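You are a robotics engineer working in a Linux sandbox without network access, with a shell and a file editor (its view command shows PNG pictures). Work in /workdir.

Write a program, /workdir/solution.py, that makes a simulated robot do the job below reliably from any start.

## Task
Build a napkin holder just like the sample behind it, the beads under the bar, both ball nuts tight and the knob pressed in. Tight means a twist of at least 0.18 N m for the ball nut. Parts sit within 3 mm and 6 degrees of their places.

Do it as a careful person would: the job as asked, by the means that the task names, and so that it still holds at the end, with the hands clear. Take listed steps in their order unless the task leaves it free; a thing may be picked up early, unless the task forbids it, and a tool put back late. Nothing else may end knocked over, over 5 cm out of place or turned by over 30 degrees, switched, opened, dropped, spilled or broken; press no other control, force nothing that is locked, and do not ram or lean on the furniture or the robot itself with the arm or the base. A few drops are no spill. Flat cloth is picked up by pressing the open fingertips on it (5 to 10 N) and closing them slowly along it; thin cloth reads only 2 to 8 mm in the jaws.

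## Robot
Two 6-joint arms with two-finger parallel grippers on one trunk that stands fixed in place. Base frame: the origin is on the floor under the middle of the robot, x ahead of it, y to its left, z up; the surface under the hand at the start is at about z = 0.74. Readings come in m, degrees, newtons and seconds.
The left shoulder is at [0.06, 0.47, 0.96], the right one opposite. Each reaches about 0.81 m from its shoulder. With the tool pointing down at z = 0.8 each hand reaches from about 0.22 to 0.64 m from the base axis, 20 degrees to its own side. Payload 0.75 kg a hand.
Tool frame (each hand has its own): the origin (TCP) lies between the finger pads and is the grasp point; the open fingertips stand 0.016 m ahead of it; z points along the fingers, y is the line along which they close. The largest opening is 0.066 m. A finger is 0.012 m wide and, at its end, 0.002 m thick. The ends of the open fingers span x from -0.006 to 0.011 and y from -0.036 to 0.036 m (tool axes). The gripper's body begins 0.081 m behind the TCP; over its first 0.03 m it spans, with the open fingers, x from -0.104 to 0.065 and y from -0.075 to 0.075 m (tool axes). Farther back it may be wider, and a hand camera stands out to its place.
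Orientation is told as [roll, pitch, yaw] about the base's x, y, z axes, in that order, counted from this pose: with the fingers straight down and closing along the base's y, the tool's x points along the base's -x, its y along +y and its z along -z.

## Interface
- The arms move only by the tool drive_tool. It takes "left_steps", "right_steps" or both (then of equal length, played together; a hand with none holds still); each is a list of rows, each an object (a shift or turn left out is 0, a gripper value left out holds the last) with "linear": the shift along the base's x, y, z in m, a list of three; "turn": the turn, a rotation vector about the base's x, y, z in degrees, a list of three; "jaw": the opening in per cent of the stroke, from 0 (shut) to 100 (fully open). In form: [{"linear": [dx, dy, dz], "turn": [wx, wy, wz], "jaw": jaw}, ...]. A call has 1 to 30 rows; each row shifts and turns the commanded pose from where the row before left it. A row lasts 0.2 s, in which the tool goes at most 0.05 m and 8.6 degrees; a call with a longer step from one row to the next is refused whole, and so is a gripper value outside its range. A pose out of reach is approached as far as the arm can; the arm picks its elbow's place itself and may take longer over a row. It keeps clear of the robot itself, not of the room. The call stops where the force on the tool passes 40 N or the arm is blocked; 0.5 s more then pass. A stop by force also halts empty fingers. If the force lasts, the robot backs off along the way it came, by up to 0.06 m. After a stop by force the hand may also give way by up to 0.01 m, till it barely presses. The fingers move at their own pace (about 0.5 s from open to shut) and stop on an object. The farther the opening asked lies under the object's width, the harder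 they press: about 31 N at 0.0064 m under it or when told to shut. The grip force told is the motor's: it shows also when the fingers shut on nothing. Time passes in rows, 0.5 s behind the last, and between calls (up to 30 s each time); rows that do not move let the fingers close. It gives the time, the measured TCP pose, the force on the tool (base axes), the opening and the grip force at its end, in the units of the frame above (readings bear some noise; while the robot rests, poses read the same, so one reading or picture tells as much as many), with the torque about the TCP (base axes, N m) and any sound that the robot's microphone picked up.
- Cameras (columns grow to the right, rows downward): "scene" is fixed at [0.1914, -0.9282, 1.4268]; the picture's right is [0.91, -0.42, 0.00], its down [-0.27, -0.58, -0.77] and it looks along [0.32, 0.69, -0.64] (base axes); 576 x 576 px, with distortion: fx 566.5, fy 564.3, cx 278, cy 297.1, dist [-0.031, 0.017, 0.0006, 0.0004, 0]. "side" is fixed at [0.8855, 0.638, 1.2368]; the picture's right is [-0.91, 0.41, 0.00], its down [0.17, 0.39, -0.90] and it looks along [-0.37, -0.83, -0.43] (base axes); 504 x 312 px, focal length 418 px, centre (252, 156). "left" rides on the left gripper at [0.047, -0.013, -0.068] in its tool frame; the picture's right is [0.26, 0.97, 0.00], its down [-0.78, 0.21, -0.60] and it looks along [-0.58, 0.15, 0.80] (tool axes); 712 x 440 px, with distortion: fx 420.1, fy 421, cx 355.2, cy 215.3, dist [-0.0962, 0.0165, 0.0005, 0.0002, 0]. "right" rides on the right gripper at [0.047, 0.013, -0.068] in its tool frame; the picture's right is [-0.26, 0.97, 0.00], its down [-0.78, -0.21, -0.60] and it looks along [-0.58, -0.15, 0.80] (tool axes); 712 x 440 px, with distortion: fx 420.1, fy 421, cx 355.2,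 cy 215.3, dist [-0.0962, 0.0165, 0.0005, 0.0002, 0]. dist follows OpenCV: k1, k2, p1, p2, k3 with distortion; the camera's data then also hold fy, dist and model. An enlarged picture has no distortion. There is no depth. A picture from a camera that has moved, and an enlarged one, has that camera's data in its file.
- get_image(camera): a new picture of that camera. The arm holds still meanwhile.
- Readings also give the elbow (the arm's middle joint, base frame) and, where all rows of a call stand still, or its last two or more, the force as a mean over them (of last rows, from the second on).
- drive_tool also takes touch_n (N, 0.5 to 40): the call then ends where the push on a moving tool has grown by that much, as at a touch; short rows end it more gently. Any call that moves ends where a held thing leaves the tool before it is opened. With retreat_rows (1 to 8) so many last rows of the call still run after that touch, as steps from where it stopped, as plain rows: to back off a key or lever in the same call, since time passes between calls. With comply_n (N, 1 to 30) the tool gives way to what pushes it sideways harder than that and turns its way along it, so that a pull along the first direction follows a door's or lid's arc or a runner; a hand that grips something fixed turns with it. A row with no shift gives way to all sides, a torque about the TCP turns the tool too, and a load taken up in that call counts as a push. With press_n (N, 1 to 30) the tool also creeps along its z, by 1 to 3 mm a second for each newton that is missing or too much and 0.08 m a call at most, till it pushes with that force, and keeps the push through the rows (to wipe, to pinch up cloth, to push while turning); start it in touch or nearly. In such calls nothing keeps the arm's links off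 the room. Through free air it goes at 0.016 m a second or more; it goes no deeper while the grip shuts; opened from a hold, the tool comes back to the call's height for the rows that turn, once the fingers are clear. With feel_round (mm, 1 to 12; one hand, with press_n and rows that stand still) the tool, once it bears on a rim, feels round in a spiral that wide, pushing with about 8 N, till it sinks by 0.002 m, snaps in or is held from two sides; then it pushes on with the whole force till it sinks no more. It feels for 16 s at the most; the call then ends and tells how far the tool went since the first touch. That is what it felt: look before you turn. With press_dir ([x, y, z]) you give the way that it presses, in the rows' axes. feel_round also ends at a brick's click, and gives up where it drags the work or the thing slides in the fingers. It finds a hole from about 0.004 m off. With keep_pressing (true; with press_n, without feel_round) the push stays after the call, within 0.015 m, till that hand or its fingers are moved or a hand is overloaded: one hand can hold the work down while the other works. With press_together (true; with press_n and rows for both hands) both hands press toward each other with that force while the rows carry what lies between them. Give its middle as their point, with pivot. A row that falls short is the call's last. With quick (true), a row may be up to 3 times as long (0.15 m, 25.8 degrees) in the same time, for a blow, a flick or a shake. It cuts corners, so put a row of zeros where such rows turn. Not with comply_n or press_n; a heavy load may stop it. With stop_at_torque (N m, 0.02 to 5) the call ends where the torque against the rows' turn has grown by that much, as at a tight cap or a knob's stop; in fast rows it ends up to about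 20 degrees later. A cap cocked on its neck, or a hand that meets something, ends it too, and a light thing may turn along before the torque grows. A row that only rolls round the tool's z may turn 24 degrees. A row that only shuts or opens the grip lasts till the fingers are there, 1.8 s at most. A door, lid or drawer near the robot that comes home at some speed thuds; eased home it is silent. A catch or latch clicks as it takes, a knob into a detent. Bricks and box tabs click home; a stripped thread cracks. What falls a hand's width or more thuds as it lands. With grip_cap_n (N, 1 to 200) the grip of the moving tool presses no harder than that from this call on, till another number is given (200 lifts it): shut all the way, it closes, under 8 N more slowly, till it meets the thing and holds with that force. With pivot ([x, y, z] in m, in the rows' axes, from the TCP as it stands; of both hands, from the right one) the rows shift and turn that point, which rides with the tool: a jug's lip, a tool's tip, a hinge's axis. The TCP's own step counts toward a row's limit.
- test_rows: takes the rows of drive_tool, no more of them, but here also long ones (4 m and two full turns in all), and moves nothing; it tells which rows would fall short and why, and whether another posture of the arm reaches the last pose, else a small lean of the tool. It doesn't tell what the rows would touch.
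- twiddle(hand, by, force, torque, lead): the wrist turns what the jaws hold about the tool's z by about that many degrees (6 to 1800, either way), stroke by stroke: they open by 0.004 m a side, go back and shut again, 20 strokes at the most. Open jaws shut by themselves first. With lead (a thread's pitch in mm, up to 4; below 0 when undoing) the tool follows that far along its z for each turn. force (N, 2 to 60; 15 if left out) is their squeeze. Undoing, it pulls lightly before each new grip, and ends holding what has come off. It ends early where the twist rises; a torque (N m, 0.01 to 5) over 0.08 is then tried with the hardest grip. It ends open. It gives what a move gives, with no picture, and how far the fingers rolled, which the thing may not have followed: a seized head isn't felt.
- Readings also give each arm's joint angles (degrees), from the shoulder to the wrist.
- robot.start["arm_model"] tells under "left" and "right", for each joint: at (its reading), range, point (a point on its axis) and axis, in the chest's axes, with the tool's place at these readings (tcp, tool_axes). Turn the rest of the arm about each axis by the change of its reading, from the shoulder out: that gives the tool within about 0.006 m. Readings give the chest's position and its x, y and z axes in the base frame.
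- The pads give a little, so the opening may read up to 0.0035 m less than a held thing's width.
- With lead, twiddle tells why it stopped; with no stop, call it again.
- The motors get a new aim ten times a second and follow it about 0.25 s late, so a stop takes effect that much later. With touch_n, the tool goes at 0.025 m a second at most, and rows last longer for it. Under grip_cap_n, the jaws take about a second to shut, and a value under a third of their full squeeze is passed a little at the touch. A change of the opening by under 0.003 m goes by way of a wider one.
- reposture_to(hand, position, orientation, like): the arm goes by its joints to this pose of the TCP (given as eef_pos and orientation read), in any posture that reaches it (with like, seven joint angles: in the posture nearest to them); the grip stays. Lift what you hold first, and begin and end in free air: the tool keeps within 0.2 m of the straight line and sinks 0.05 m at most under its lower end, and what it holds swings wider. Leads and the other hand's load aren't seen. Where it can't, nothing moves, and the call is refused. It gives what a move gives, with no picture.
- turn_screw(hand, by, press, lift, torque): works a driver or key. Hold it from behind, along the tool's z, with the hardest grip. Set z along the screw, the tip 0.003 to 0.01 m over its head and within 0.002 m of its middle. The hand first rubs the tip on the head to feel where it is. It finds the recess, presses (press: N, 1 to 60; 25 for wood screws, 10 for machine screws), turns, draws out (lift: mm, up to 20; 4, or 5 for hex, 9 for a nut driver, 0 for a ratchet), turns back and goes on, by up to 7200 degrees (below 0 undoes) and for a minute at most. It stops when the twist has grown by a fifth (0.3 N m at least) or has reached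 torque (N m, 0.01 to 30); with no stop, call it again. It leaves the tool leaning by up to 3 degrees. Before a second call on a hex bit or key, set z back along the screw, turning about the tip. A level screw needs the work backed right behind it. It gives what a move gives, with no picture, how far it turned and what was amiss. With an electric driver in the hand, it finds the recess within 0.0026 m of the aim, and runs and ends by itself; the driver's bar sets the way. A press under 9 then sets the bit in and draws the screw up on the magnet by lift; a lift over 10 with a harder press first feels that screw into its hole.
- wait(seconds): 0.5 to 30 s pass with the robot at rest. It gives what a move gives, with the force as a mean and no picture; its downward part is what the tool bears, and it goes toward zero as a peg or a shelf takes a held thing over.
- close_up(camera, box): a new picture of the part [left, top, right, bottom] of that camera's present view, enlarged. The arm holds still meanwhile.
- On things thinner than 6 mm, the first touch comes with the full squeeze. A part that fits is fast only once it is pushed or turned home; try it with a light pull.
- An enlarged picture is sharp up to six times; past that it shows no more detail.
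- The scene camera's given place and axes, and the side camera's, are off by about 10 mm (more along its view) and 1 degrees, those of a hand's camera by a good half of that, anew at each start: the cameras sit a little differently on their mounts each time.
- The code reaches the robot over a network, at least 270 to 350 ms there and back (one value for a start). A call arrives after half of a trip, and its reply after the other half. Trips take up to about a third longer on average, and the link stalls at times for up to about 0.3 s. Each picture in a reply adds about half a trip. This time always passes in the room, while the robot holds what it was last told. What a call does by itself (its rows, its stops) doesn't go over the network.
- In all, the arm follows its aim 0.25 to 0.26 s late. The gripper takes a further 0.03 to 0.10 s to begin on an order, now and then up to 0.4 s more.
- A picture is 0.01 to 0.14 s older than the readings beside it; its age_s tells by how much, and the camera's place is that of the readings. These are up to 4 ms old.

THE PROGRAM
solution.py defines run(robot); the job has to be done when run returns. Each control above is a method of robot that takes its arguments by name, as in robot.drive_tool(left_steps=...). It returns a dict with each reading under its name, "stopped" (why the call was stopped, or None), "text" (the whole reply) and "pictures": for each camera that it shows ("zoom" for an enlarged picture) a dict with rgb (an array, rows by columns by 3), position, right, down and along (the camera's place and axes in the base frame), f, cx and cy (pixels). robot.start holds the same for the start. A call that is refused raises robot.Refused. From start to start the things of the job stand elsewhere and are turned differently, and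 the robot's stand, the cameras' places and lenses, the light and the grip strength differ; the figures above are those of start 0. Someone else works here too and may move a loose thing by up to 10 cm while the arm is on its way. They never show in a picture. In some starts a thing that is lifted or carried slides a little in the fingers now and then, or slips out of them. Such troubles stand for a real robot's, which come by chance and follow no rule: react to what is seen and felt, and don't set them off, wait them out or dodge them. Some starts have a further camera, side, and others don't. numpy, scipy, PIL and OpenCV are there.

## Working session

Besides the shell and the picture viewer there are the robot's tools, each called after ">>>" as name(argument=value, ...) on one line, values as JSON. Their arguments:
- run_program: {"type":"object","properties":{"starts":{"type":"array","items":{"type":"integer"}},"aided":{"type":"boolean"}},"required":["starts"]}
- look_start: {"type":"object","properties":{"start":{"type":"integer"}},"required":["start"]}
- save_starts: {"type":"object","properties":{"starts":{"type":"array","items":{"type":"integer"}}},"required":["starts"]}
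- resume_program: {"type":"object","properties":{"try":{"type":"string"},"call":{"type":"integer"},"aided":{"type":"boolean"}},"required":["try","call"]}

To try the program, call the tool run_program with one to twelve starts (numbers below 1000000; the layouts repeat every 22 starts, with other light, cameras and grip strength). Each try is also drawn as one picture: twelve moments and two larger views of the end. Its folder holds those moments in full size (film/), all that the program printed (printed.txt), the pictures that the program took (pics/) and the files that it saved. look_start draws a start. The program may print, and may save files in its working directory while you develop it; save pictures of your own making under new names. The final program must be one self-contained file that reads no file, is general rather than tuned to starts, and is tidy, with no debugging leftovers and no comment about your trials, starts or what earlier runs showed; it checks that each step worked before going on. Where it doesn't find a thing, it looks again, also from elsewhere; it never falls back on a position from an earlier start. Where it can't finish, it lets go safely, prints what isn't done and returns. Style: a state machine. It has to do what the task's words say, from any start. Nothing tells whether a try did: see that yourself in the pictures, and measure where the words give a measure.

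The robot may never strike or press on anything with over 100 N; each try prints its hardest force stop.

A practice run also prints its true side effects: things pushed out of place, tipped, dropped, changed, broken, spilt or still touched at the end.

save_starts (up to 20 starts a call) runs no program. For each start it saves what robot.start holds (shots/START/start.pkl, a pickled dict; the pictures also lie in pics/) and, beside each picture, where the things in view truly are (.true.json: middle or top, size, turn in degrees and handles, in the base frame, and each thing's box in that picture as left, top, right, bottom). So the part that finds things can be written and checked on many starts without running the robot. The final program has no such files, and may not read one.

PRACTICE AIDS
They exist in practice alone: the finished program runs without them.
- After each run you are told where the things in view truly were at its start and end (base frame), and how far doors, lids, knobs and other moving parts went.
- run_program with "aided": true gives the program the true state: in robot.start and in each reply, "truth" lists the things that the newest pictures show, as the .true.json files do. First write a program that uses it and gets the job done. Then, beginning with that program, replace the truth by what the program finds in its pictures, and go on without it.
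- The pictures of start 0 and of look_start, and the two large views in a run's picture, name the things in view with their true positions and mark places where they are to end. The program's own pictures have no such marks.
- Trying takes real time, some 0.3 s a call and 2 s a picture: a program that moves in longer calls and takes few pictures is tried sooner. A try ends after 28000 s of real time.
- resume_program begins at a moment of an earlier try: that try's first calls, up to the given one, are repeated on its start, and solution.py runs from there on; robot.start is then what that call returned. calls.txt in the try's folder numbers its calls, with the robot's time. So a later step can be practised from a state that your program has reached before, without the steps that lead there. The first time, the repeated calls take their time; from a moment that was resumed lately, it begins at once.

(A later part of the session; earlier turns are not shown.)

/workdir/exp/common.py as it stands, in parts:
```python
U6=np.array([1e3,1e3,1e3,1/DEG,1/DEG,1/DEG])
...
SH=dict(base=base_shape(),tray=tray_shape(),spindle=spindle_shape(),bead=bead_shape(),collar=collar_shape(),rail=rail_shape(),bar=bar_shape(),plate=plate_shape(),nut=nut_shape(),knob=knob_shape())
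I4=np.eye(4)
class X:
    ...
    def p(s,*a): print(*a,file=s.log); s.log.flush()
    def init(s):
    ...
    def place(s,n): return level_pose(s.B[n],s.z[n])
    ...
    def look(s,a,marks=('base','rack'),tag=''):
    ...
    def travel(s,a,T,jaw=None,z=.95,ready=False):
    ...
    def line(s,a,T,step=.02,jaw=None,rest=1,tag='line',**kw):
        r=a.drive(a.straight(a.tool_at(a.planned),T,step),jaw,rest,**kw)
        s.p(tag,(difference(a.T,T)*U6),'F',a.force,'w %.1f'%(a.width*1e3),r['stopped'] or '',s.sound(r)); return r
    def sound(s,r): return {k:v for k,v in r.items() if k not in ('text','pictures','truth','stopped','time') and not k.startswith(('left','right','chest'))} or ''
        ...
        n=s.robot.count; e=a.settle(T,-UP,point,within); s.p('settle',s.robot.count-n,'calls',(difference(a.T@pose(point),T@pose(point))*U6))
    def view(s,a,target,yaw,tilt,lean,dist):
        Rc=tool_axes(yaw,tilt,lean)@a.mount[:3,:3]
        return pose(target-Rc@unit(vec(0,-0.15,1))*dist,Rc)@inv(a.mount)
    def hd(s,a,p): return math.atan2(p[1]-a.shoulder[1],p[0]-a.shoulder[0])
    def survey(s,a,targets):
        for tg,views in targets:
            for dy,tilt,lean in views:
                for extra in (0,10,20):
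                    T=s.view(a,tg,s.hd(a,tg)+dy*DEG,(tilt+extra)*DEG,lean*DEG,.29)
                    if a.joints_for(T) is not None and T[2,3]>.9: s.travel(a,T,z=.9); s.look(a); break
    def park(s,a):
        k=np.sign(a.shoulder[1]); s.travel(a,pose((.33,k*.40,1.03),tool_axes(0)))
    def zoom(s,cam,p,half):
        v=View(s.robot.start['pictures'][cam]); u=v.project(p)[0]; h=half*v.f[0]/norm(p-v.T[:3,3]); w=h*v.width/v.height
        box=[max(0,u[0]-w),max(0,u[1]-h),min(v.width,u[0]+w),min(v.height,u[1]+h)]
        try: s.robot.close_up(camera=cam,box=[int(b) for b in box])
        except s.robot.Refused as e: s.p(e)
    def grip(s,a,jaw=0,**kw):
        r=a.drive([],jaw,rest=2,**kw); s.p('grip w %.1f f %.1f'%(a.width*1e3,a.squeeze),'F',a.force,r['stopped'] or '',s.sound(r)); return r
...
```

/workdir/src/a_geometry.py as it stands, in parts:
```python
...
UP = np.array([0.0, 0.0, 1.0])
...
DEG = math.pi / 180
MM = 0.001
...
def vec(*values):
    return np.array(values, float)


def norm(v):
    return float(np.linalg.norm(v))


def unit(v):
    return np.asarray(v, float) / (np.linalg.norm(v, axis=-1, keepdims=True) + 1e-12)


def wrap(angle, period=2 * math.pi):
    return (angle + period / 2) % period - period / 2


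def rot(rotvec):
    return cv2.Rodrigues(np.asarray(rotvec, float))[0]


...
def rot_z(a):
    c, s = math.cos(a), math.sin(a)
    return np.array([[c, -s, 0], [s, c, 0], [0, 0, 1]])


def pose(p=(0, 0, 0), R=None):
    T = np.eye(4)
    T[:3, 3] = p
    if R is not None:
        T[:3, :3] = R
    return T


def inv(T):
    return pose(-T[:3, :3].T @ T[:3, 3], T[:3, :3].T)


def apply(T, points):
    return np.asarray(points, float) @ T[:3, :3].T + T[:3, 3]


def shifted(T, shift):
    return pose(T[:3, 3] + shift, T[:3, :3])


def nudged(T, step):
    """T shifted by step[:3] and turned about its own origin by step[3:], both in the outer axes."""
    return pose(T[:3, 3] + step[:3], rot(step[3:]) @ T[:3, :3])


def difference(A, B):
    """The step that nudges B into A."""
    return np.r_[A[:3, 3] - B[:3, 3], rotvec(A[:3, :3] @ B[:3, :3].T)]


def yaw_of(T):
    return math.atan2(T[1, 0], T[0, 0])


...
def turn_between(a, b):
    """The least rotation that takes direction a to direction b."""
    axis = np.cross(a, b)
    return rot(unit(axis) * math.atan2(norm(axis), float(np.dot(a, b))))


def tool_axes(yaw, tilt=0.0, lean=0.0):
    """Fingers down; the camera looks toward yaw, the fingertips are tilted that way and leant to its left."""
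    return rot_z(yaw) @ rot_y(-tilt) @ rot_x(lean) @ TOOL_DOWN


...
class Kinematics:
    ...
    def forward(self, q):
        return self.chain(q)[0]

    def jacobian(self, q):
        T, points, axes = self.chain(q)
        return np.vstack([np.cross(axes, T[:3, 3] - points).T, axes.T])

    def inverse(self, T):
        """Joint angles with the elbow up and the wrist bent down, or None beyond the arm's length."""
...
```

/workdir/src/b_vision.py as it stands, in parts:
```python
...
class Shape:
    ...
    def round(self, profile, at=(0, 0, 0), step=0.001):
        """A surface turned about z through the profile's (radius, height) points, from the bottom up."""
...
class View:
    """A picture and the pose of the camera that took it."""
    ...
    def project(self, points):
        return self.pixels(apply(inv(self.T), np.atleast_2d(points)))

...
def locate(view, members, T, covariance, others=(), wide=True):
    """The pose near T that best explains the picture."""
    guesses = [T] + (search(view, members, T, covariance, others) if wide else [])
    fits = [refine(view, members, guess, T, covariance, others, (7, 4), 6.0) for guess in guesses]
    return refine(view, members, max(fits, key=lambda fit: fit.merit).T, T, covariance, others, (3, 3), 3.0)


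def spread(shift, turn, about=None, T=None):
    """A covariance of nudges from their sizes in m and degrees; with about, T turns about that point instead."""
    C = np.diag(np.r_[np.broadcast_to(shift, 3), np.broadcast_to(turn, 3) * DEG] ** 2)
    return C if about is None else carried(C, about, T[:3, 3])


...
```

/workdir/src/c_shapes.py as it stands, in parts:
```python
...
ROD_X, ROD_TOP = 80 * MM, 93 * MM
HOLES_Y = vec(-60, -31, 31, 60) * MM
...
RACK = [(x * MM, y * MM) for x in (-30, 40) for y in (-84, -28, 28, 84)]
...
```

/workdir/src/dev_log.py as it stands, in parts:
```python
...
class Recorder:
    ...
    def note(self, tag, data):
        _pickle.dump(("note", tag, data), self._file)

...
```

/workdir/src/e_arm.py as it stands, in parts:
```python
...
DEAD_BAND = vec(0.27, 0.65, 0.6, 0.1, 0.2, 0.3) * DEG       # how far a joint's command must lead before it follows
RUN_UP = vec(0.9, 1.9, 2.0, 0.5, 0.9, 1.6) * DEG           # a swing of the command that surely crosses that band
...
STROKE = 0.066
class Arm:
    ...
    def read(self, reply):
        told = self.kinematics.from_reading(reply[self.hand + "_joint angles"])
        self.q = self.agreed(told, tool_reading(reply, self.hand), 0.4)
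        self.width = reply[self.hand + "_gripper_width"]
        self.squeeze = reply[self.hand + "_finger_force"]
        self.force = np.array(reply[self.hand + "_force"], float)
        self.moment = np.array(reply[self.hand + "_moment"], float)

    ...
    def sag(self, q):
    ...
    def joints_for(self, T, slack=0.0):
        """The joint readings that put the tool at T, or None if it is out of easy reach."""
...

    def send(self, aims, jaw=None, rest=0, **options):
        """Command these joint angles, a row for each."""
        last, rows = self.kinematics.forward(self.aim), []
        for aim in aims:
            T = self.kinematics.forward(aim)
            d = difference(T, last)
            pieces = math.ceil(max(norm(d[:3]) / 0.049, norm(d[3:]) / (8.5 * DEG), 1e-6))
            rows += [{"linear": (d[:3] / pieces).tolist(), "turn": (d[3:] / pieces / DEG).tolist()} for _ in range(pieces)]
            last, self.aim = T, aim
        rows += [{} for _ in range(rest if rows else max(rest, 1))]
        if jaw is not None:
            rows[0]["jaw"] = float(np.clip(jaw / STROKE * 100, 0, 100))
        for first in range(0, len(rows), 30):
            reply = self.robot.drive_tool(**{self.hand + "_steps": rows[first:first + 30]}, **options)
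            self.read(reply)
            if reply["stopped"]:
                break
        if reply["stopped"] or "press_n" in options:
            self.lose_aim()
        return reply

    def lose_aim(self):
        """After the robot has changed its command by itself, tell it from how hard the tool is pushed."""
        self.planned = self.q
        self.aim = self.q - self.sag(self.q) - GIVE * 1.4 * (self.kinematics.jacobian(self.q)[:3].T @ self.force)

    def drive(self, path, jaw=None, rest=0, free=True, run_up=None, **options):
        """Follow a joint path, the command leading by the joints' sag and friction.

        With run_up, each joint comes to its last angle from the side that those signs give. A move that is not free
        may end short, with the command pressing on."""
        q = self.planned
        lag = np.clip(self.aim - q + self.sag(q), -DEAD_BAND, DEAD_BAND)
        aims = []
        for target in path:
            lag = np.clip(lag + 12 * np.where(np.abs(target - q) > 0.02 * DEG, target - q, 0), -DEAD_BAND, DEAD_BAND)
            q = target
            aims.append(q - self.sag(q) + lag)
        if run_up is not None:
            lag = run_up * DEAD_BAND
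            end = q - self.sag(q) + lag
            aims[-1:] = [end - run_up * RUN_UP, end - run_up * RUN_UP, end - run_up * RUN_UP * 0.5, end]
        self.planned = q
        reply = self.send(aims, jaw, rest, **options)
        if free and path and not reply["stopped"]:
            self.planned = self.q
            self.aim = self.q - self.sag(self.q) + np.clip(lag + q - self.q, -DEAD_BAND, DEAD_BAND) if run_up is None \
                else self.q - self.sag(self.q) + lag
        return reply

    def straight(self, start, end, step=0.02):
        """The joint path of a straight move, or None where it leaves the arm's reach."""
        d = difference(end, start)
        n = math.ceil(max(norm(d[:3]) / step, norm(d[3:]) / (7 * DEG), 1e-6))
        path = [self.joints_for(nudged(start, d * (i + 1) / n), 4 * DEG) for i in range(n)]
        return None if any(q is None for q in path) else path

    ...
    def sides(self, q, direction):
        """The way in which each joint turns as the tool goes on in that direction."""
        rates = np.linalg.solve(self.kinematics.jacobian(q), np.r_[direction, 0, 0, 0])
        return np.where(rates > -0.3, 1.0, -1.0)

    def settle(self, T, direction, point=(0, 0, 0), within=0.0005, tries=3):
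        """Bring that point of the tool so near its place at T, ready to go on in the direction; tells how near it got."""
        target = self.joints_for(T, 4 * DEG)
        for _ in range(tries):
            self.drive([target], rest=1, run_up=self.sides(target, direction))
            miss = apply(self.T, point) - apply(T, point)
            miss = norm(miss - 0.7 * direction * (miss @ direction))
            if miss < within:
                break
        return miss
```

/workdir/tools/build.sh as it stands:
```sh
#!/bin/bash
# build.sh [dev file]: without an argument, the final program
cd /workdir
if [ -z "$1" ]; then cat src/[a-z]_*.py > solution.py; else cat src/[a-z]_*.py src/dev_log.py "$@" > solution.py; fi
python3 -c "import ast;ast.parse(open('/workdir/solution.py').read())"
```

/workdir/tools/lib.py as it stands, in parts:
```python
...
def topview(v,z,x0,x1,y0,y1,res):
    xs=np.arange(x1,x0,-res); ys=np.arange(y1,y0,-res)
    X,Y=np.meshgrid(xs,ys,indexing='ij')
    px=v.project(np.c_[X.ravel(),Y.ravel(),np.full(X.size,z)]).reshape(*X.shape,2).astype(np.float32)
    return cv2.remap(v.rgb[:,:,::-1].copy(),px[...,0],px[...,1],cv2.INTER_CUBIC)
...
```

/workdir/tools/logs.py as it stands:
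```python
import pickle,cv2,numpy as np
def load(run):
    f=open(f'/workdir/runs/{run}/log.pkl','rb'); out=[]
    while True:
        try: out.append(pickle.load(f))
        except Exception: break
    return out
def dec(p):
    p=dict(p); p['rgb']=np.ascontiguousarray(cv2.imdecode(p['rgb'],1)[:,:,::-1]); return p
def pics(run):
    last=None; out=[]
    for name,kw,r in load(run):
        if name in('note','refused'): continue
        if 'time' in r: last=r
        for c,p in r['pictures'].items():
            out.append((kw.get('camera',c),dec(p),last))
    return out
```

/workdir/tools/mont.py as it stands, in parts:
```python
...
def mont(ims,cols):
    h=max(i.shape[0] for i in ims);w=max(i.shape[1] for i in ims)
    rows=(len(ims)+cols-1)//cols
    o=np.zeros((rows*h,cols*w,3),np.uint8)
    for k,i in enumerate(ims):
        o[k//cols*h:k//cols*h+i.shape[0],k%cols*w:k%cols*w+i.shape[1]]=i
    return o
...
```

```bash
cd /workdir; cat runs/009_start6/out.txt runs/009_start6/printed.txt
```

```text
travel [ 0.53  0.22  0.46  0.1  -0.01 -0.01]  t=2
travel [-0.16 -0.91 -2.09  0.13  0.17  0.12]  t=6
   s [ 0.27  0.67 -0.21  0.13 -0.05 -0.16]
   s [-2.6  -1.08 -2.28 -0.16  0.32 -0.34]
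   s [ 2.27  0.88  0.65  0.03 -0.14  0.1 ]
   d [ 0.28  0.14  0.35  0.01 -0.11  0.1 ]
   d [ 0.14  0.2   1.07  0.05 -0.2   0.1 ]
travel [ 0.74 -0.56  2.05 -0.13 -0.17  0.08]  t=19
   s [-0.3  -1.83  0.27 -0.19 -0.14  0.02]
   s [-0.46 -0.46  0.08  0.21 -0.12  0.03]
   s [ 1.1   0.27 -0.19 -0.19  0.22 -0.14]
   d [-0.08  1.53  0.44  0.06  0.16  0.01]
   d [-0.89  1.46  0.6   0.05  0.15  0.  ]
travel [ 0.12  1.56 -0.4   0.24  0.03  0.22]  t=30
   s [ 0.63  0.17  0.82 -0.16 -0.08  0.06]
   s [-0.84 -0.47 -0.09 -0.02  0.04 -0.01]
   s [-0.11  0.26 -2.41  0.   -0.16 -0.01]
   d [-0.29  1.02  0.99  0.16  0.01 -0.03]
   d [-0.92  0.67  1.43  0.15  0.   -0.05]
travel [-0.61 -0.86  3.23  0.26  0.1  -0.26]  t=42
   s [-1.63  0.53 -0.78 -0.24 -0.07  0.23]
   s [ 0.94  2.54 -1.51  0.19  0.27 -0.22]
   s [ 1.05 -1.38  1.99  0.05 -0.3   0.24]
   d [-1.55 -0.75 -0.68 -0.37  0.11  0.06]
   d [-1.1   0.21  0.61 -0.35  0.05  0.09]
travel [-0.86 -1.29 -1.82 -0.42 -0.15  0.06]  t=54
   s [ 0.21 -0.89 -0.64  0.03  0.12  0.08]
   s [-0.37  0.56 -0.16  0.03  0.12 -0.32]
   s [-0.87  0.94  0.47 -0.26 -0.04  0.27]
   d [0.85 1.46 0.1  0.21 0.01 0.12]
   d [ 0.84  1.18 -0.19  0.29  0.02 -0.02]
travel [ 1.21 -1.77  3.63 -0.13 -0.47  0.1 ]  t=67
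   s [-0.69 -0.11 -1.74  0.19 -0.25 -0.44]
   s [ 0.69 -0.4   2.22  0.03  0.05  0.39]
   s [ 0.42  1.17 -0.86  0.11  0.27 -0.23]
   d [-0.46  1.21  0.12 -0.14  0.07  0.25]
   d [-0.47  1.13 -0.44 -0.18  0.13  0.29]
travel [ 0.27  0.92 -1.39  0.32 -0.23  0.25]  t=80
   s [-0.39 -1.58 -0.66  0.06  0.01 -0.24]
   s [-0.56 -0.62 -0.42  0.03  0.11  0.32]
   s [ 0.1   1.42  0.16  0.08  0.06 -0.28]
   d [-0.23 -0.47  0.3  -0.35  0.16  0.12]
   d [-1.51 -0.72 -1.39 -0.34  0.18  0.16]
travel [ 0.16 -1.81 -0.22 -0.08 -0.5   0.2 ]  t=93
   s [-0.34  1.01 -0.22 -0.18 -0.12 -0.27]
   s [-0.64 -0.38  1.29  0.21  0.05 -0.17]
   s [-0.7   1.53 -0.47 -0.07  0.17  0.14]
   d [-0.2   1.15  0.08 -0.31  0.3   0.31]
   d [ 0.39  0.89 -0.37 -0.39  0.23  0.29]
travel [-0.62  0.3   1.02 -0.01 -0.43  0.21]  t=106
   s [ 0.22 -1.19 -0.14 -0.13  0.38  0.18]
   s [ 1.35 -0.54 -0.5   0.01 -0.32 -0.3 ]
   s [-0.   -0.43  0.06  0.06 -0.04  0.08]
   d [-0.85  0.21 -0.04 -0.03  0.2   0.04]
   d [-1.05  0.3   0.08 -0.05  0.26 -0.02]
travel [-1.19  1.87 -0.07  0.33 -0.11  0.14]  t=119
   s [ 0.66 -0.33 -0.16  0.04  0.07 -0.21]
   s [ 0.89  0.76 -0.32  0.08 -0.05  0.11]
   s [-1.58 -0.52  0.39 -0.11 -0.05  0.2 ]
   d [-1.19 -0.29 -0.51 -0.18  0.09  0.2 ]
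   d [-0.2   0.13  0.52 -0.11 -0.05  0.12]
travel [ 0.68 -0.15  0.06  0.24  0.11 -0.13]  t=132
   s [-1.13 -0.31 -0.38  0.19 -0.06  0.08]
   s [ 1.43  0.4   0.44  0.13 -0.11  0.04]
   s [-0.33 -0.43  0.16 -0.14  0.08 -0.03]
   d [-0.69 -0.22 -1.22 -0.27  0.38 -0.03]
   d [-1.3   1.08  0.   -0.22  0.3   0.13]
travel [ 0.56 -0.2   1.51 -0.35 -0.2   0.05]  t=143
   s [-0.7   0.23  0.33  0.33 -0.05 -0.16]
   s [-0.88  0.15 -0.29  0.09  0.02 -0.2 ]
   s [ 0.04 -0.89  1.68 -0.21  0.02  0.33]
   d [ 1.01  0.57 -2.24  0.06 -0.1  -0.19]
   d [ 0.32  0.44 -2.05  0.06 -0.1  -0.23]
```

```bash
cd /workdir; cat > exp/e2.py <<'E'
def run(robot):
    robot=Recorder(robot); x=X(robot); R=x.R
    T=pose((.55,-.3,.93),tool_axes(.35,.35)); x.travel(R,T,z=.9)
    s=R.sides(R.q,-UP); A=R.aim.copy(); w=s*RUN_UP
    def do(tag,f,n=7):
        Q=[];P=[]
        for i in range(n+1):
            f(); Q.append(R.q/DEG); P.append(difference(R.T@pose((0,0,.05)),T@pose((0,0,.05)))*U6)
        x.p(tag,'q',np.std(Q[1:],0),'p',np.std(P[1:],0),'mean',np.mean(P[1:],0)); x.p(np.array(Q[1:]).T-np.mean(Q[1:],0)[:,None])
    def rows(*ls):
        R.read(robot.drive_tool(right_steps=[{'linear':(vec(*l)*MM).tolist()} for l in ls]))
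    do('A',lambda:R.send([A-w,A-w,A-w/2,A],rest=1))
    do('Aslow',lambda:R.send([A-w,A-w]+[A-w*k/6 for k in range(5,-1,-1)],rest=1))
    do('Astep',lambda:R.send([A-w,A-w,A],rest=3))
    do('Abig',lambda:R.send([A-2*w,A-2*w,A-w,A],rest=2))
    do('C',lambda:rows((4,-10,20),(0,0,0),(-2,5,-10),(-2,5,-10),(0,0,0)))
    do('D',lambda:rows((4,-10,20),(0,0,0),(-4,10,-5),(0,0,-5),(0,0,-5),(0,0,-5),(0,0,0)))
    do('E',lambda:rows((0,0,20),(0,0,0),(0,0,-10),(0,0,-10),(0,0,0)))
E
tools/build.sh exp/common.py exp/e2.py
```

```text
(no output)
```

>>> run_program(starts=[6], aided=true)

```text
start 6: the program ran to its end; ended at 119 s after 57 calls; force stops 0; side effects: none; picture: runs/010_start6/film.png
truly, at the start (base frame, m): holder base middle [0.406, -0.067, 0.796], turned 84.0 degrees; teal bead middle [0.288, 0.305, 0.762], turned -123.0 degrees; teal bead middle [0.306, 0.263, 0.762], turned -90.0 degrees; teal weight bar middle [0.476, -0.313, 0.762], turned -89.0 degrees; name plate middle [0.521, 0.235, 0.774], turned -90.0 degrees; dark spindle middle [0.451, 0.319, 0.786], turned -90.0 degrees; dark spindle middle [0.451, 0.151, 0.786], turned -90.0 degrees; dark spindle middle [0.381, 0.263, 0.786], turned -90.0 degrees; dark spindle middle [0.381, 0.207, 0.786], turned -90.0 degrees; pale spindle middle [0.451, 0.263, 0.786], turned -90.0 degrees; pale spindle middle [0.451, 0.207, 0.786], turned -90.0 degrees; pale spindle middle [0.381, 0.319, 0.786], turned -90.0 degrees; pale spindle middle [0.381, 0.151, 0.786], turned -90.0 degrees; top rail middle [0.561, -0.342, 0.755], turned -55.0 degrees; top rail middle [0.349, -0.385, 0.762], turned 74.0 degrees; brass collar middle [0.29, -0.006, 0.744], turned -122.0 degrees
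truly, at the end (base frame, m): holder base middle [0.406, -0.067, 0.796], turned 84.0 degrees; teal bead middle [0.288, 0.305, 0.762], turned -123.0 degrees; teal bead middle [0.306, 0.263, 0.762], turned -90.0 degrees; teal weight bar middle [0.476, -0.313, 0.762], turned -89.0 degrees; name plate middle [0.521, 0.235, 0.774], turned -90.0 degrees; dark spindle middle [0.451, 0.319, 0.786], turned -90.0 degrees; dark spindle middle [0.451, 0.151, 0.786], turned -90.0 degrees; dark spindle middle [0.381, 0.263, 0.786], turned -90.0 degrees; dark spindle middle [0.381, 0.207, 0.786], turned -90.0 degrees; pale spindle middle [0.451, 0.263, 0.786], turned -90.0 degrees; pale spindle middle [0.451, 0.207, 0.786], turned -90.0 degrees; pale spindle middle [0.381, 0.319, 0.786], turned -90.0 degrees; pale spindle middle [0.381, 0.151, 0.786], turned -90.0 degrees; top rail middle [0.561, -0.342, 0.755], turned -55.0 degrees; top rail middle [0.349, -0.385, 0.762], turned 74.0 degrees; brass collar middle [0.29, -0.006, 0.744], turned -122.0 degrees
```

```bash
cd /workdir; cat runs/010_start6/out.txt runs/010_start6/printed.txt
```

```text
travel [-0.42 -0.23 -2.71 -0.32  0.05  0.01]  t=3
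A q [0.07 0.07 0.14 0.13 0.12 0.2 ] p [0.55 0.51 0.52 0.09 0.06 0.11] mean [ 3.04 -5.83  9.81  0.   -1.38 -0.17]
[[-0.03  0.08  0.08 -0.03  0.07 -0.04 -0.12]
 [ 0.03 -0.08  0.13 -0.04 -0.07  0.02  0.02]
 [-0.1   0.29 -0.07 -0.08  0.1  -0.06 -0.08]
 [-0.02 -0.15 -0.    0.2  -0.13 -0.09  0.19]
 [ 0.18 -0.2  -0.14  0.01  0.07  0.06  0.02]
 [ 0.01  0.22  0.21 -0.3   0.04  0.11 -0.29]]
Aslow q [0.09 0.09 0.18 0.14 0.2  0.13] p [0.36 0.61 0.41 0.09 0.11 0.1 ] mean [ 3.55 -6.15  9.53 -0.1  -1.45 -0.2 ]
[[-0.04 -0.03  0.17 -0.13 -0.03 -0.01  0.07]
 [ 0.16 -0.05  0.05  0.07 -0.05 -0.14 -0.04]
 [-0.27  0.05 -0.05 -0.06 -0.13  0.34  0.11]
 [ 0.04 -0.01 -0.05  0.25  0.11 -0.17 -0.17]
 [ 0.17  0.06  0.05  0.04  0.23 -0.42 -0.13]
 [ 0.   -0.09  0.13 -0.17 -0.09  0.25 -0.03]]
Astep q [0.11 0.14 0.28 0.18 0.22 0.27] p [0.79 0.94 1.08 0.1  0.06 0.12] mean [ 2.8  -6.32  9.69 -0.04 -1.47 -0.16]
[[-0.02 -0.09 -0.17  0.11  0.19 -0.02 -0.  ]
 [ 0.12  0.05 -0.27  0.07  0.14 -0.14  0.03]
 [-0.1  -0.39  0.6   0.07 -0.01 -0.09 -0.08]
 [ 0.19 -0.17  0.32  0.05 -0.15 -0.13 -0.11]
 [-0.04  0.37 -0.35 -0.12 -0.05  0.26 -0.07]
 [-0.14 -0.07 -0.55  0.1   0.33  0.2   0.12]]
Abig q [0.22 0.14 0.24 0.16 0.27 0.36] p [0.82 1.57 1.04 0.08 0.18 0.13] mean [ 3.74 -5.97  9.89 -0.12 -1.5  -0.13]
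[[-0.37 -0.24  0.15  0.22 -0.05  0.03  0.26]
 [-0.32  0.06  0.06  0.06 -0.06  0.03  0.16]
 [ 0.3   0.24  0.09 -0.    0.03 -0.17 -0.47]
 [ 0.27  0.06 -0.17 -0.02  0.05  0.07 -0.25]
 [-0.15 -0.37 -0.23  0.33 -0.08  0.09  0.4 ]
 [-0.75 -0.22  0.13  0.43  0.07  0.03  0.31]]
C q [0.09 0.04 0.18 0.04 0.12 0.09] p [0.59 0.77 1.26 0.03 0.11 0.03] mean [ 3.91 -5.96  8.87 -0.08 -1.25 -0.19]
[[ 0.08  0.12  0.07 -0.02 -0.1  -0.13 -0.02]
 [-0.07 -0.06  0.01  0.02  0.03  0.02  0.04]
 [-0.23  0.03 -0.26 -0.05  0.24  0.07  0.21]
 [-0.04 -0.06 -0.04  0.03  0.04  0.04  0.03]
 [ 0.21  0.04  0.11 -0.06 -0.06 -0.08 -0.15]
 [ 0.09  0.13  0.07 -0.08 -0.1  -0.09 -0.03]]
D q [0.06 0.01 0.06 0.04 0.07 0.06] p [0.39 0.37 0.36 0.03 0.07 0.03] mean [ 3.62 -5.57  8.44 -0.09 -1.21 -0.19]
[[ 0.07 -0.07 -0.07  0.02  0.05 -0.06  0.06]
 [-0.01  0.01 -0.    0.   -0.   -0.   -0.01]
 [ 0.01 -0.01 -0.01  0.1   0.01 -0.11  0.  ]
 [-0.03  0.04  0.04 -0.03 -0.04  0.04 -0.03]
 [ 0.01  0.06 -0.06 -0.08  0.11  0.03 -0.07]
 [ 0.03 -0.07 -0.07  0.02  0.12 -0.06  0.02]]
E q [0.01 0.04 0.15 0.01 0.06 0.02] p [0.57 0.24 0.99 0.04 0.11 0.01] mean [ 3.42 -4.54  9.06 -0.07 -1.26 -0.14]
[[-0.   -0.01 -0.   -0.    0.    0.01  0.01]
 [ 0.06  0.05  0.02 -0.06 -0.02 -0.03 -0.02]
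 [ 0.03 -0.    0.17  0.18 -0.26 -0.14  0.03]
 [-0.02  0.01  0.    0.    0.   -0.   -0.  ]
 [ 0.03  0.02 -0.08 -0.1   0.09  0.02  0.01]
 [ 0.04 -0.02 -0.01 -0.01 -0.    0.01  0.  ]]
```

```bash
cd /workdir/tools; python3 - <<'E'
from lib import *
st=pickle.load(open('/workdir/shots/6/start.pkl','rb'))
ims=[]
for c in ('scene','side'):
    v=View(st['pictures'][c]); im=topview(v,.765,.2,.7,-.6,.4,.001)
    for x in np.arange(.2,.71,.1): cv2.line(im,(0,int((.7-x)*1000)),(1000,int((.7-x)*1000)),(0,255,0),1)
    for y in np.arange(-.6,.41,.1): cv2.line(im,(int((.4-y)*1000),0),(int((.4-y)*1000),500),(0,255,0),1)
    ims.append(im)
cv2.imwrite('/workdir/view/a.png',mont(ims,1))
E
```

```text
(no output)
```

View /workdir/view/a.png

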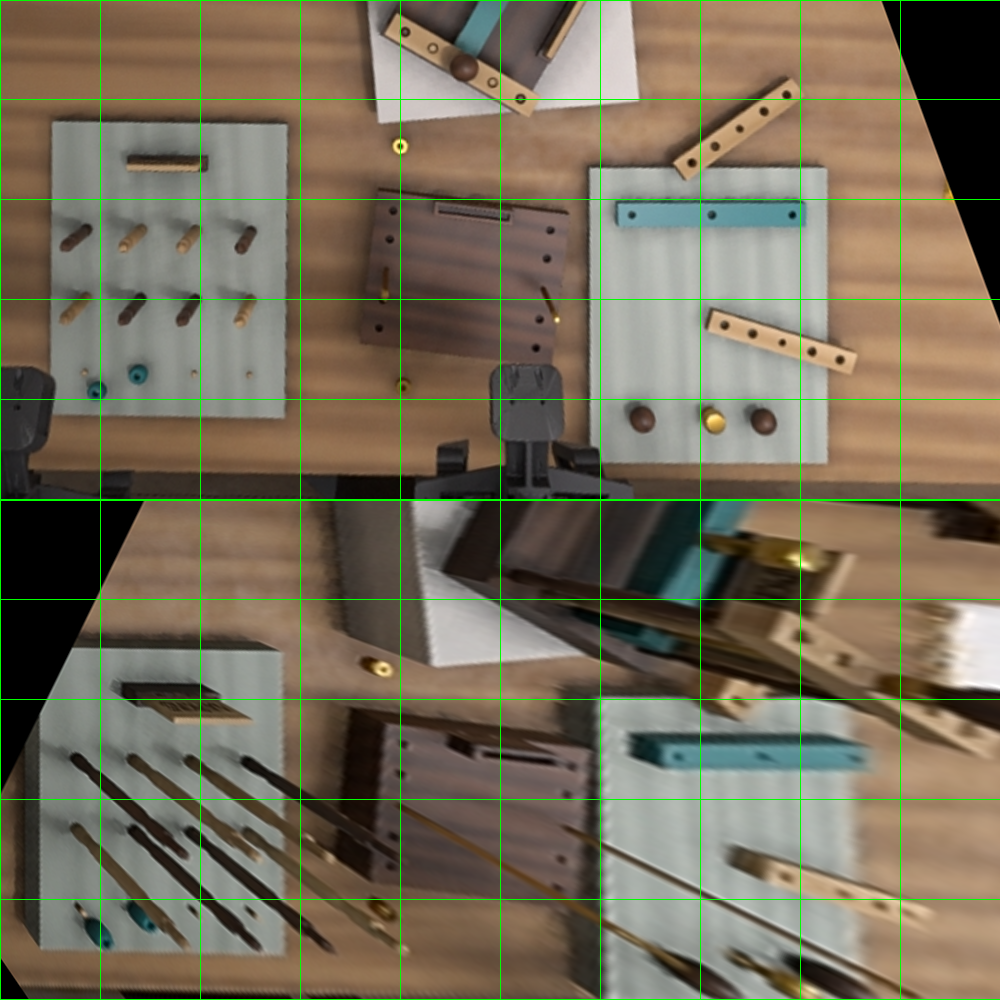

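```bash
cd /workdir; python3 - <<'E'
p='src/e_arm.py'; s=open(p).read()
a=s.index('    def send'); b=s.index('    def lose_aim')
s=s[:a]+'''    def send(self, steps, jaw=None, rest=0, **options):
        """Nudge the commanded pose by these steps, a row or more for each."""
        rows, command = [], self.kinematics.forward(self.aim)
        for step in steps:
            pieces = math.ceil(max(norm(step[:3]) / 0.049, norm(step[3:]) / (8.5 * DEG), 1e-6))
            rows += [{"linear": (step[:3] / pieces).tolist(), "turn": (step[3:] / pieces / DEG).tolist()} for _ in range(pieces)]
            command = nudged(command, step)
        rows += [{} for _ in range(rest if rows else max(rest, 1))]
        if jaw is not None:
            rows[0]["jaw"] = float(np.clip(jaw / STROKE * 100, 0, 100))
        for first in range(0, len(rows), 30):
            reply = self.robot.drive_tool(**{self.hand + "_steps": rows[first:first + 30]}, **options)
            self.read(reply)
            if reply["stopped"]:
                break
        self.aim = self.kinematics.inverse(command)
        if reply["stopped"] or "press_n" in options or self.aim is None:
            self.lose_aim()
        return reply

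'''+s[b:]
a=s.index('    def drive'); b=s.index('    def straight')
s=s[:a]+'''    def drive(self, path, jaw=None, rest=0, run_up=None, **options):
        """Follow a joint path through free air, the command leading by the joints' sag and friction.

        With run_up, each joint comes to its last angle from the side that those signs give."""
        q = self.planned
        lag = np.clip(self.aim - q + self.sag(q), -DEAD_BAND, DEAD_BAND)
        aims = [self.aim]
        for target in path:
            lag = np.clip(lag + 12 * np.where(np.abs(target - q) > 0.02 * DEG, target - q, 0), -DEAD_BAND, DEAD_BAND)
            q = target
            aims.append(q - self.sag(q) + lag)
        if run_up is not None:
            lag = run_up * DEAD_BAND
            aims[-1:] = [q - self.sag(q) + lag - run_up * RUN_UP * share for share in (1, 1, 0.6, 0.25, 0)]
        commands = [self.kinematics.forward(aim) for aim in aims]
        reply = self.send([difference(b, a) for a, b in zip(commands, commands[1:])], jaw, rest, **options)
        if path and not reply["stopped"]:
            self.planned, self.aim = self.q, self.q - self.sag(self.q) + lag
        return reply

    def slide(self, shifts, jaw=None, rest=0, **options):
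        """Shift the command without turning it, which the arm follows the most exactly."""
        true = self.kinematics.jacobian(self.q + self.belief[self.names[0]])
        told = self.kinematics.jacobian(self.q)
        rates = rot(self.belief[self.names[1]][3:]) @ (true @ np.linalg.inv(told))[:3, :3]
        steps = [np.r_[np.linalg.solve(rates, shift), 0, 0, 0] for shift in shifts]
        planned = self.kinematics.inverse(nudged(self.kinematics.forward(self.planned), sum(steps, np.zeros(6))))
        self.planned = self.planned if planned is None else planned
        return self.send(steps, jaw, rest, **options)

'''+s[b:]
a=s.index('    def settle')
s=s[:a]+'''    def settle(self, point, place, direction=-UP, within=0.0006, tries=3):
        """Bring that point of the tool so near the place, ready to go on in the direction; tells how near it got."""
        side = unit(np.cross(UP, place - self.shoulder))
        for attempt in range(tries + 1):
            miss = place - apply(self.T, point)
            error = norm(miss - 0.75 * direction * (miss @ direction))
            if error < within or attempt == tries:
                return error
            share = 1.0 if error > 0.001 else 0.75
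            self.slide([miss * share - 0.015 * direction - 0.007 * side, np.zeros(3), 0.007 * side + 0.003 * direction]
                       + [0.004 * direction] * 3, rest=1)
            self.planned = self.q
'''
open(p,'w').write(s)
p='exp/common.py'; s=open(p).read()
a=s.index('    def settle'); b=s.index('    def view')
s=s[:a]+'''    def settle(s,a,T,point=(0,0,0),within=.0006):
        n=s.robot.count; e=a.settle(point,apply(T,point),-UP,within); s.p('settle',s.robot.count-n,'calls',(difference(a.T@pose(point),T@pose(point))*U6))
'''+s[b:]
s+='''    def find(s,a,v,kind,T,sig=.002,turn=(.3,.3,3),wide=True):
        f=locate(v,[(SH[kind],I4)],T,spread((sig,sig,.0007),turn),wide=wide); s.p('find',kind,round(f.support,2),f.count,difference(f.T,T)*U6); s.robot.note('found',(kind,f.T)); return f.T
    def tr(s,name,near):
        t=min([t for t in s.truth if t['name']==name],key=lambda t:norm(vec(*t['centre'][:2])-near)); return pose(t['centre'],rot_z(t['yaw']*DEG))
    def down(s,a,d,step=.004,**kw):
        n=math.ceil(abs(d)/step); return a.slide([-UP*d/n]*n,**kw)
    def pick(s,a,kind,P,dz,yaw,tilt,jaw,depth=.012,sig=.002,zoom=False,turn=(.3,.3,3),follow=False):
        def grasp(P): return pose(P[:3,3]+UP*dz,tool_axes(yaw+(wrap(yaw_of(P)-y0) if follow else 0),tilt))@pose((-.0025,0,-depth))
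        y0=yaw_of(P)
        s.travel(a,shifted(grasp(P),UP*.035),jaw=jaw); v=s.look(a,tag='prepick'); P=s.find(a,v,kind,P,sig,turn)
        if zoom: s.hzoom(a,v,P[:3,3])
        G=grasp(P); H=shifted(G,UP*.02); a.drive([a.joints_for(H)],rest=1,run_up=a.sides(a.q,-UP)); s.settle(a,H,within=.001)
        s.down(a,a.T[2,3]-G[2,3],.005); s.p('at',difference(a.T,G)*U6)
        s.grip(a); a.held=(SH[kind],inv(a.T)@P); s.look(a,marks=(),tag='gripped')
        s.line(a,shifted(a.T,UP*.015),.005,rest=0); s.line(a,shifted(a.T,UP*.05))
        v=s.look(a,tag='lifted'); s.inhand(a,v)
        if zoom:
            s.hzoom(a,v,(a.T@a.held[1])[:3,3])
            for cam in ('side','scene'): s.zoom(cam,(a.T@a.held[1])[:3,3],.04)
    def hzoom(s,a,v,p,k=3):
        u=v.project(p)[0]; w,h=v.width/k/2,v.height/k/2; u=np.clip(u,(w,h),(v.width-w,v.height-h))
        s.robot.close_up(camera=a.hand,box=[int(b) for b in (u[0]-w,u[1]-h,u[0]+w,u[1]+h)])
    def inhand(s,a,v,sig=(.001,.0005,.001),turn=(1,3,1)):
        sh,M=a.held; W=v.T; v.T=a.mount
        f=locate(v,[(sh,I4)],M,spread(sig,turn,vec(.0025,0,.014),M),wide=False); v.T=W
        s.p('inhand',round(f.support,2),f.count,difference(f.T,M)*U6); a.held=(sh,f.T); s.robot.note('held',(a.hand,f.T)); return f
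    def hover(s,a,local,tipz,mouth,yaw=None,tilt=0,gap=.005):
        """local: seated pose in the base's frame; tipz: lowest point of the part; mouth: height over the seat of first touch"""
        def goal(dz):
            P=shifted(s.place('base')@local,UP*dz); M=a.held[1]
            if yaw is None: return P@inv(M)
            Rt=tool_axes(yaw,tilt); Rt=turn_between(Rt@M[:3,2],UP)@Rt
            return pose(P[:3,3]-Rt@M[:3,3],Rt)
        s.travel(a,goal(mouth+gap+.008),z=.97); v=s.look(a,tag='preplace'); s.inhand(a,v)
        H=goal(mouth+gap); a.drive([a.joints_for(H,4*DEG)],rest=1,run_up=a.sides(a.q,-UP)); tip=apply(a.held[1],(0,0,tipz)); s.settle(a,H,tip); s.look(a,tag='above')
        seat=apply(goal(0),tip)
        def rep(tag,r): s.p(tag,(apply(a.T,tip)-seat)*1e3,'F',a.force,'w %.1f'%(a.width*1e3),r['stopped'] or '',[l for l in r['text'].split('\\n') if not l.startswith(('left_','right_','chest','time','left joints','right joints'))],s.sound(r))
        return rep,lambda:(apply(a.T,tip)-seat)[2]
    def release(s,a,jaw,up=.06):
        s.grip(a,jaw); a.held=None; a.lose_aim(); s.line(a,shifted(a.T,UP*up)); s.look(a,tag='after')
    def press(s,a,top,yaw,tilt,forces):
        T=pose(top+UP*.008,tool_axes(yaw,tilt))@pose((-.0025,0,-.018)); s.travel(a,T,jaw=0,ready=True,z=.9); s.settle(a,T,within=.001); s.look(a,tag='prepress')
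        for f in forces:
            r=a.slide([],rest=5,press_n=f,press_dir=[0,0,-1]); s.p('press',f,(apply(a.T,(.0025,0,.018))-top)*1e3,a.force,r['stopped'] or '',[l for l in r['text'].split('\\n') if not l.startswith(('left_','right_','chest','time','left joints','right joints'))],'t',r['time'])
        s.line(a,shifted(a.T,UP*.05)); s.look(a,tag='after')
'''
open(p,'w').write(s)
E
cat > exp/e3.py <<'E'
def run(robot):
    robot=Recorder(robot); x=X(robot); x.init(); L,R=x.L,x.R
    mode=int(_os.getcwd().split('start')[-1])//22
    Bs=x.place('base'); views=[(0,0,0),(50,10,0),(-40,10,-10)]
    x.park(L); x.survey(R,[(Bs[:3,3],views+[(90,-10,0)])]); x.park(R)
    sx=1 if norm(apply(Bs,(.08,0,0))-L.shoulder)<norm(apply(Bs,(-.08,0,0))-L.shoulder) else -1
    by=yaw_of(Bs)
    def along(a,p,ks=(-3,-1,1,3)): return min([by+k*math.pi/2 for k in ks],key=lambda y:abs(wrap(y-x.hd(a,p))))
    if mode!=1: x.survey(L,[(x.place('rack')[:3,3],[(0,0,0),(60,0,0),(-50,-10,10)]),(Bs[:3,3],views[:2])])
    if mode==0:
        for idx,y in zip((4,5,0,1),sorted(HOLES_Y,key=lambda y:-apply(Bs,(sx*ROD_X,y,0))[0])):
            P=x.place('rack')@pose((*RACK[idx],.030)); tilt=20*DEG
            x.mem['rack']=[m for m in x.mem['rack'] if norm(m[1][:2,3]-RACK[idx])>1e-4]
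            x.pick(L,'spindle',P,.010,x.hd(L,P[:3,3]),tilt,.028,sig=.0005,zoom=idx==4)
            loc=pose((sx*ROD_X,y,.030)); yaw=x.hd(L,(Bs@loc)[:3,3])+.2
            rep,h=x.hover(L,loc,-.041,.011,yaw,tilt)
            rep('down',x.down(L,h()-.005)); rep('down',x.down(L,.004)); x.look(L,tag='down')
            x.release(L,.026,.04); x.mem['base'].append((SH['spindle'],loc))
            x.press(L,(x.place('base')@loc)[:3,3]+UP*.040,yaw,tilt,(8,14,20,28) if idx in(4,0) else (22,))
        x.park(L)
        P=x.tr('top rail',(.349,-.385)); x.pick(R,'rail',P,0,wrap(yaw_of(P),math.pi),0,.04,zoom=True,follow=True)
        x.park(R)
    if mode==1:
        rod=apply(Bs,(-sx*ROD_X,0,0))
        x.pick(R,'nut',pose((.270,-.243,.767)),0,x.hd(R,(.27,-.243)),0,.045,sig=.006,zoom=True)
        rep,h=x.hover(R,pose((-sx*ROD_X,0,.093+.011-.012)),-.011,.012,x.hd(R,rod)); 
        for k in range(3): rep('down',x.down(R,.004))
        x.look(R,tag='down')
        for k in range(4):
            r=robot.twiddle(hand='right',by=1800,lead=1.0,torque=.25); R.read(r); R.lose_aim(); rep('twiddle t=%.0f'%r['time'],r); x.look(R,tag='tw')
            if k==0: x.p(r['text'])
        x.release(R,.05)
        x.zoom('side',rod+UP*.08,.04)
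        x.park(R)
    if mode==2:
        P=x.tr('teal bead',(.306,.263)); x.pick(L,'bead',P,0,x.hd(L,P[:3,3]),0,.036,zoom=True)
        loc=pose((sx*ROD_X,0,.006)); rep,h=x.hover(L,loc,-.006,.093,x.hd(L,(Bs@loc)[:3,3]),0)
        rep('down',x.down(L,.012)); x.look(L,tag='down'); rep('down',x.down(L,.05,.008)); rep('down',x.down(L,h()-.008,.006)); rep('down',x.down(L,.008)); x.look(L,tag='down'); x.release(L,.03,.1)
        P=x.tr('name plate',(.5,.2)); x.pick(L,'plate',P,.007,wrap(yaw_of(P)+1,math.pi)-1,0,.026,zoom=True,follow=True)
        x.park(L)
        P=x.tr('teal weight bar',(.5,.2)); x.pick(R,'bar',P,0,wrap(yaw_of(P)-1,math.pi)+1,0,.04,zoom=True,follow=True)
        loc=min([pose((0,0,.018),rot_z(k*math.pi)) for k in(0,1)],key=lambda M:norm(difference(Bs@M@inv(R.held[1]),R.T)[3:]))
        rep,h=x.hover(R,loc,-.006,.081)
        rep('down',x.down(R,.012)); x.look(R,tag='down'); rep('down',x.down(R,.04,.008)); rep('down',x.down(R,h()-.008,.006)); rep('down',x.down(R,.008)); x.look(R,tag='down'); x.release(R,.04,.1)
        x.mem['base'].append((SH['bar'],loc))
        x.pick(R,'knob',pose((.268,-.314,.756)),.014,x.hd(R,(.27,-.314)),0,.045,sig=.006,zoom=True)
        x.park(R)
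E
tools/build.sh exp/common.py exp/e3.py
```

```text
(no output)
```

>>> run_program(starts=[6,28,50], aided=true)

```text
start 6: the program ran to its end; ended at 270 s after 166 calls; force stops 0; side effects: nh rail1 is still touched; picture: runs/011_start6/film.png
truly, at the start (base frame, m): holder base middle [0.406, -0.067, 0.796], turned 84.0 degrees; teal bead middle [0.288, 0.305, 0.762], turned -123.0 degrees; teal bead middle [0.306, 0.263, 0.762], turned -90.0 degrees; teal weight bar middle [0.476, -0.313, 0.762], turned -89.0 degrees; name plate middle [0.521, 0.235, 0.774], turned -90.0 degrees; dark spindle middle [0.451, 0.319, 0.786], turned -90.0 degrees; dark spindle middle [0.451, 0.151, 0.786], turned -90.0 degrees; dark spindle middle [0.381, 0.263, 0.786], turned -90.0 degrees; dark spindle middle [0.381, 0.207, 0.786], turned -90.0 degrees; pale spindle middle [0.451, 0.263, 0.786], turned -90.0 degrees; pale spindle middle [0.451, 0.207, 0.786], turned -90.0 degrees; pale spindle middle [0.381, 0.319, 0.786], turned -90.0 degrees; pale spindle middle [0.381, 0.151, 0.786], turned -90.0 degrees; top rail middle [0.561, -0.342, 0.755], turned -55.0 degrees; top rail middle [0.349, -0.385, 0.762], turned 74.0 degrees; brass collar middle [0.29, -0.006, 0.744], turned -122.0 degrees
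truly, at the end (base frame, m): holder base middle [0.408, -0.064, 0.796], turned 86.0 degrees; teal bead middle [0.288, 0.305, 0.762], turned -123.0 degrees; teal bead middle [0.306, 0.263, 0.762], turned -90.0 degrees; teal weight bar middle [0.476, -0.313, 0.762], turned -89.0 degrees; name plate middle [0.521, 0.235, 0.774], turned -90.0 degrees; dark spindle middle [0.451, 0.319, 0.786], turned -90.0 degrees; dark spindle middle [0.474, 0.011, 0.79], turned -79.0 degrees; dark spindle middle [0.381, 0.263, 0.786], turned -90.0 degrees; dark spindle middle [0.3, 0.019, 0.754], turned 61.0 degrees; pale spindle middle [0.451, 0.263, 0.786], turned -90.0 degrees; pale spindle middle [0.45, 0.007, 0.793], turned -80.0 degrees; pale spindle middle [0.381, 0.319, 0.786], turned -90.0 degrees; pale spindle middle [0.425, -0.016, 0.767], turned -127.0 degrees; top rail middle [0.561, -0.342, 0.755], turned -55.0 degrees; top rail middle [0.326, -0.401, 1.02], turned 1.0 degrees; brass collar middle [0.29, -0.006, 0.744], turned -122.0 degrees

start 28: the program ran to its end; ended at 327 s after 47 calls; force stops 0; side effects: none; picture: runs/011_start28/film.png
truly, at the start (base frame, m): holder base middle [0.406, -0.067, 0.796], turned 84.0 degrees; teal bead middle [0.288, 0.305, 0.762], turned -123.0 degrees; teal bead middle [0.306, 0.263, 0.762], turned -90.0 degrees; teal weight bar middle [0.476, -0.314, 0.762], turned -89.0 degrees; name plate middle [0.521, 0.234, 0.774], turned -90.0 degrees; dark spindle middle [0.451, 0.318, 0.786], turned -90.0 degrees; dark spindle middle [0.451, 0.15, 0.786], turned -90.0 degrees; dark spindle middle [0.381, 0.263, 0.786], turned -90.0 degrees; dark spindle middle [0.381, 0.207, 0.786], turned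 -90.0 degrees; pale spindle middle [0.451, 0.262, 0.786], turned -90.0 degrees; pale spindle middle [0.451, 0.206, 0.786], turned -90.0 degrees; pale spindle middle [0.381, 0.319, 0.786], turned -90.0 degrees; pale spindle middle [0.381, 0.151, 0.786], turned -90.0 degrees; top rail middle [0.561, -0.343, 0.755], turned -55.0 degrees; top rail middle [0.349, -0.385, 0.762], turned 74.0 degrees; brass collar middle [0.538, -0.001, 0.744], turned -146.0 degrees
truly, at the end (base frame, m): holder base middle [0.411, -0.072, 0.796], turned 84.0 degrees; teal bead middle [0.288, 0.305, 0.762], turned -123.0 degrees; teal bead middle [0.306, 0.263, 0.762], turned -90.0 degrees; teal weight bar middle [0.476, -0.314, 0.762], turned -89.0 degrees; name plate middle [0.521, 0.234, 0.774], turned -90.0 degrees; dark spindle middle [0.451, 0.318, 0.786], turned -90.0 degrees; dark spindle middle [0.451, 0.15, 0.786], turned -90.0 degrees; dark spindle middle [0.381, 0.263, 0.786], turned -90.0 degrees; dark spindle middle [0.381, 0.207, 0.786], turned -90.0 degrees; pale spindle middle [0.451, 0.262, 0.786], turned -90.0 degrees; pale spindle middle [0.451, 0.206, 0.786], turned -90.0 degrees; pale spindle middle [0.381, 0.319, 0.786], turned -90.0 degrees; pale spindle middle [0.381, 0.151, 0.786], turned -90.0 degrees; top rail middle [0.561, -0.343, 0.755], turned -55.0 degrees; top rail middle [0.349, -0.385, 0.762], turned 74.0 degrees; brass collar middle [0.29, -0.006, 0.744], turned -122.0 degrees

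start 50: the program ran to its end; ended at 181 s after 113 calls; force stops 0; side effects: nh plate is still touched; nh knob is still touched; picture: runs/011_start50/film.png
truly, at the start (base frame, m): holder base middle [0.406, -0.067, 0.796], turned 84.0 degrees; teal bead middle [0.288, 0.305, 0.762], turned -123.0 degrees; teal bead middle [0.306, 0.263, 0.762], turned -90.0 degrees; teal weight bar middle [0.476, -0.314, 0.762], turned -89.0 degrees; name plate middle [0.521, 0.234, 0.774], turned -90.0 degrees; dark spindle middle [0.451, 0.318, 0.786], turned -90.0 degrees; dark spindle middle [0.451, 0.15, 0.786], turned -90.0 degrees; dark spindle middle [0.381, 0.263, 0.786], turned -90.0 degrees; dark spindle middle [0.381, 0.207, 0.786], turned -90.0 degrees; pale spindle middle [0.451, 0.262, 0.786], turned -90.0 degrees; pale spindle middle [0.451, 0.206, 0.786], turned -90.0 degrees; pale spindle middle [0.381, 0.319, 0.786], turned -90.0 degrees; pale spindle middle [0.381, 0.151, 0.786], turned -90.0 degrees; top rail middle [0.561, -0.343, 0.755], turned -55.0 degrees; top rail middle [0.349, -0.385, 0.762], turned 74.0 degrees; brass collar middle [0.29, -0.006, 0.744], turned -122.0 degrees
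truly, at the end (base frame, m): holder base middle [0.407, -0.066, 0.796], turned 84.0 degrees; teal bead middle [0.289, 0.305, 0.762], turned -123.0 degrees; teal bead middle [0.416, 0.014, 0.766], turned -87.0 degrees; teal weight bar middle [0.407, -0.066, 0.778], turned -96.0 degrees; name plate middle [0.327, 0.402, 1.013], turned 1.0 degrees; dark spindle middle [0.452, 0.319, 0.786], turned -90.0 degrees; dark spindle middle [0.451, 0.151, 0.786], turned -90.0 degrees; dark spindle middle [0.382, 0.263, 0.786], turned -90.0 degrees; dark spindle middle [0.382, 0.207, 0.786], turned -90.0 degrees; pale spindle middle [0.452, 0.263, 0.786], turned -90.0 degrees; pale spindle middle [0.452, 0.207, 0.786], turned -90.0 degrees; pale spindle middle [0.382, 0.319, 0.786], turned -90.0 degrees; pale spindle middle [0.381, 0.151, 0.786], turned -90.0 degrees; top rail middle [0.561, -0.343, 0.755], turned -55.0 degrees; top rail middle [0.349, -0.385, 0.762], turned 74.0 degrees; brass collar middle [0.29, -0.006, 0.744], turned -122.0 degrees
```

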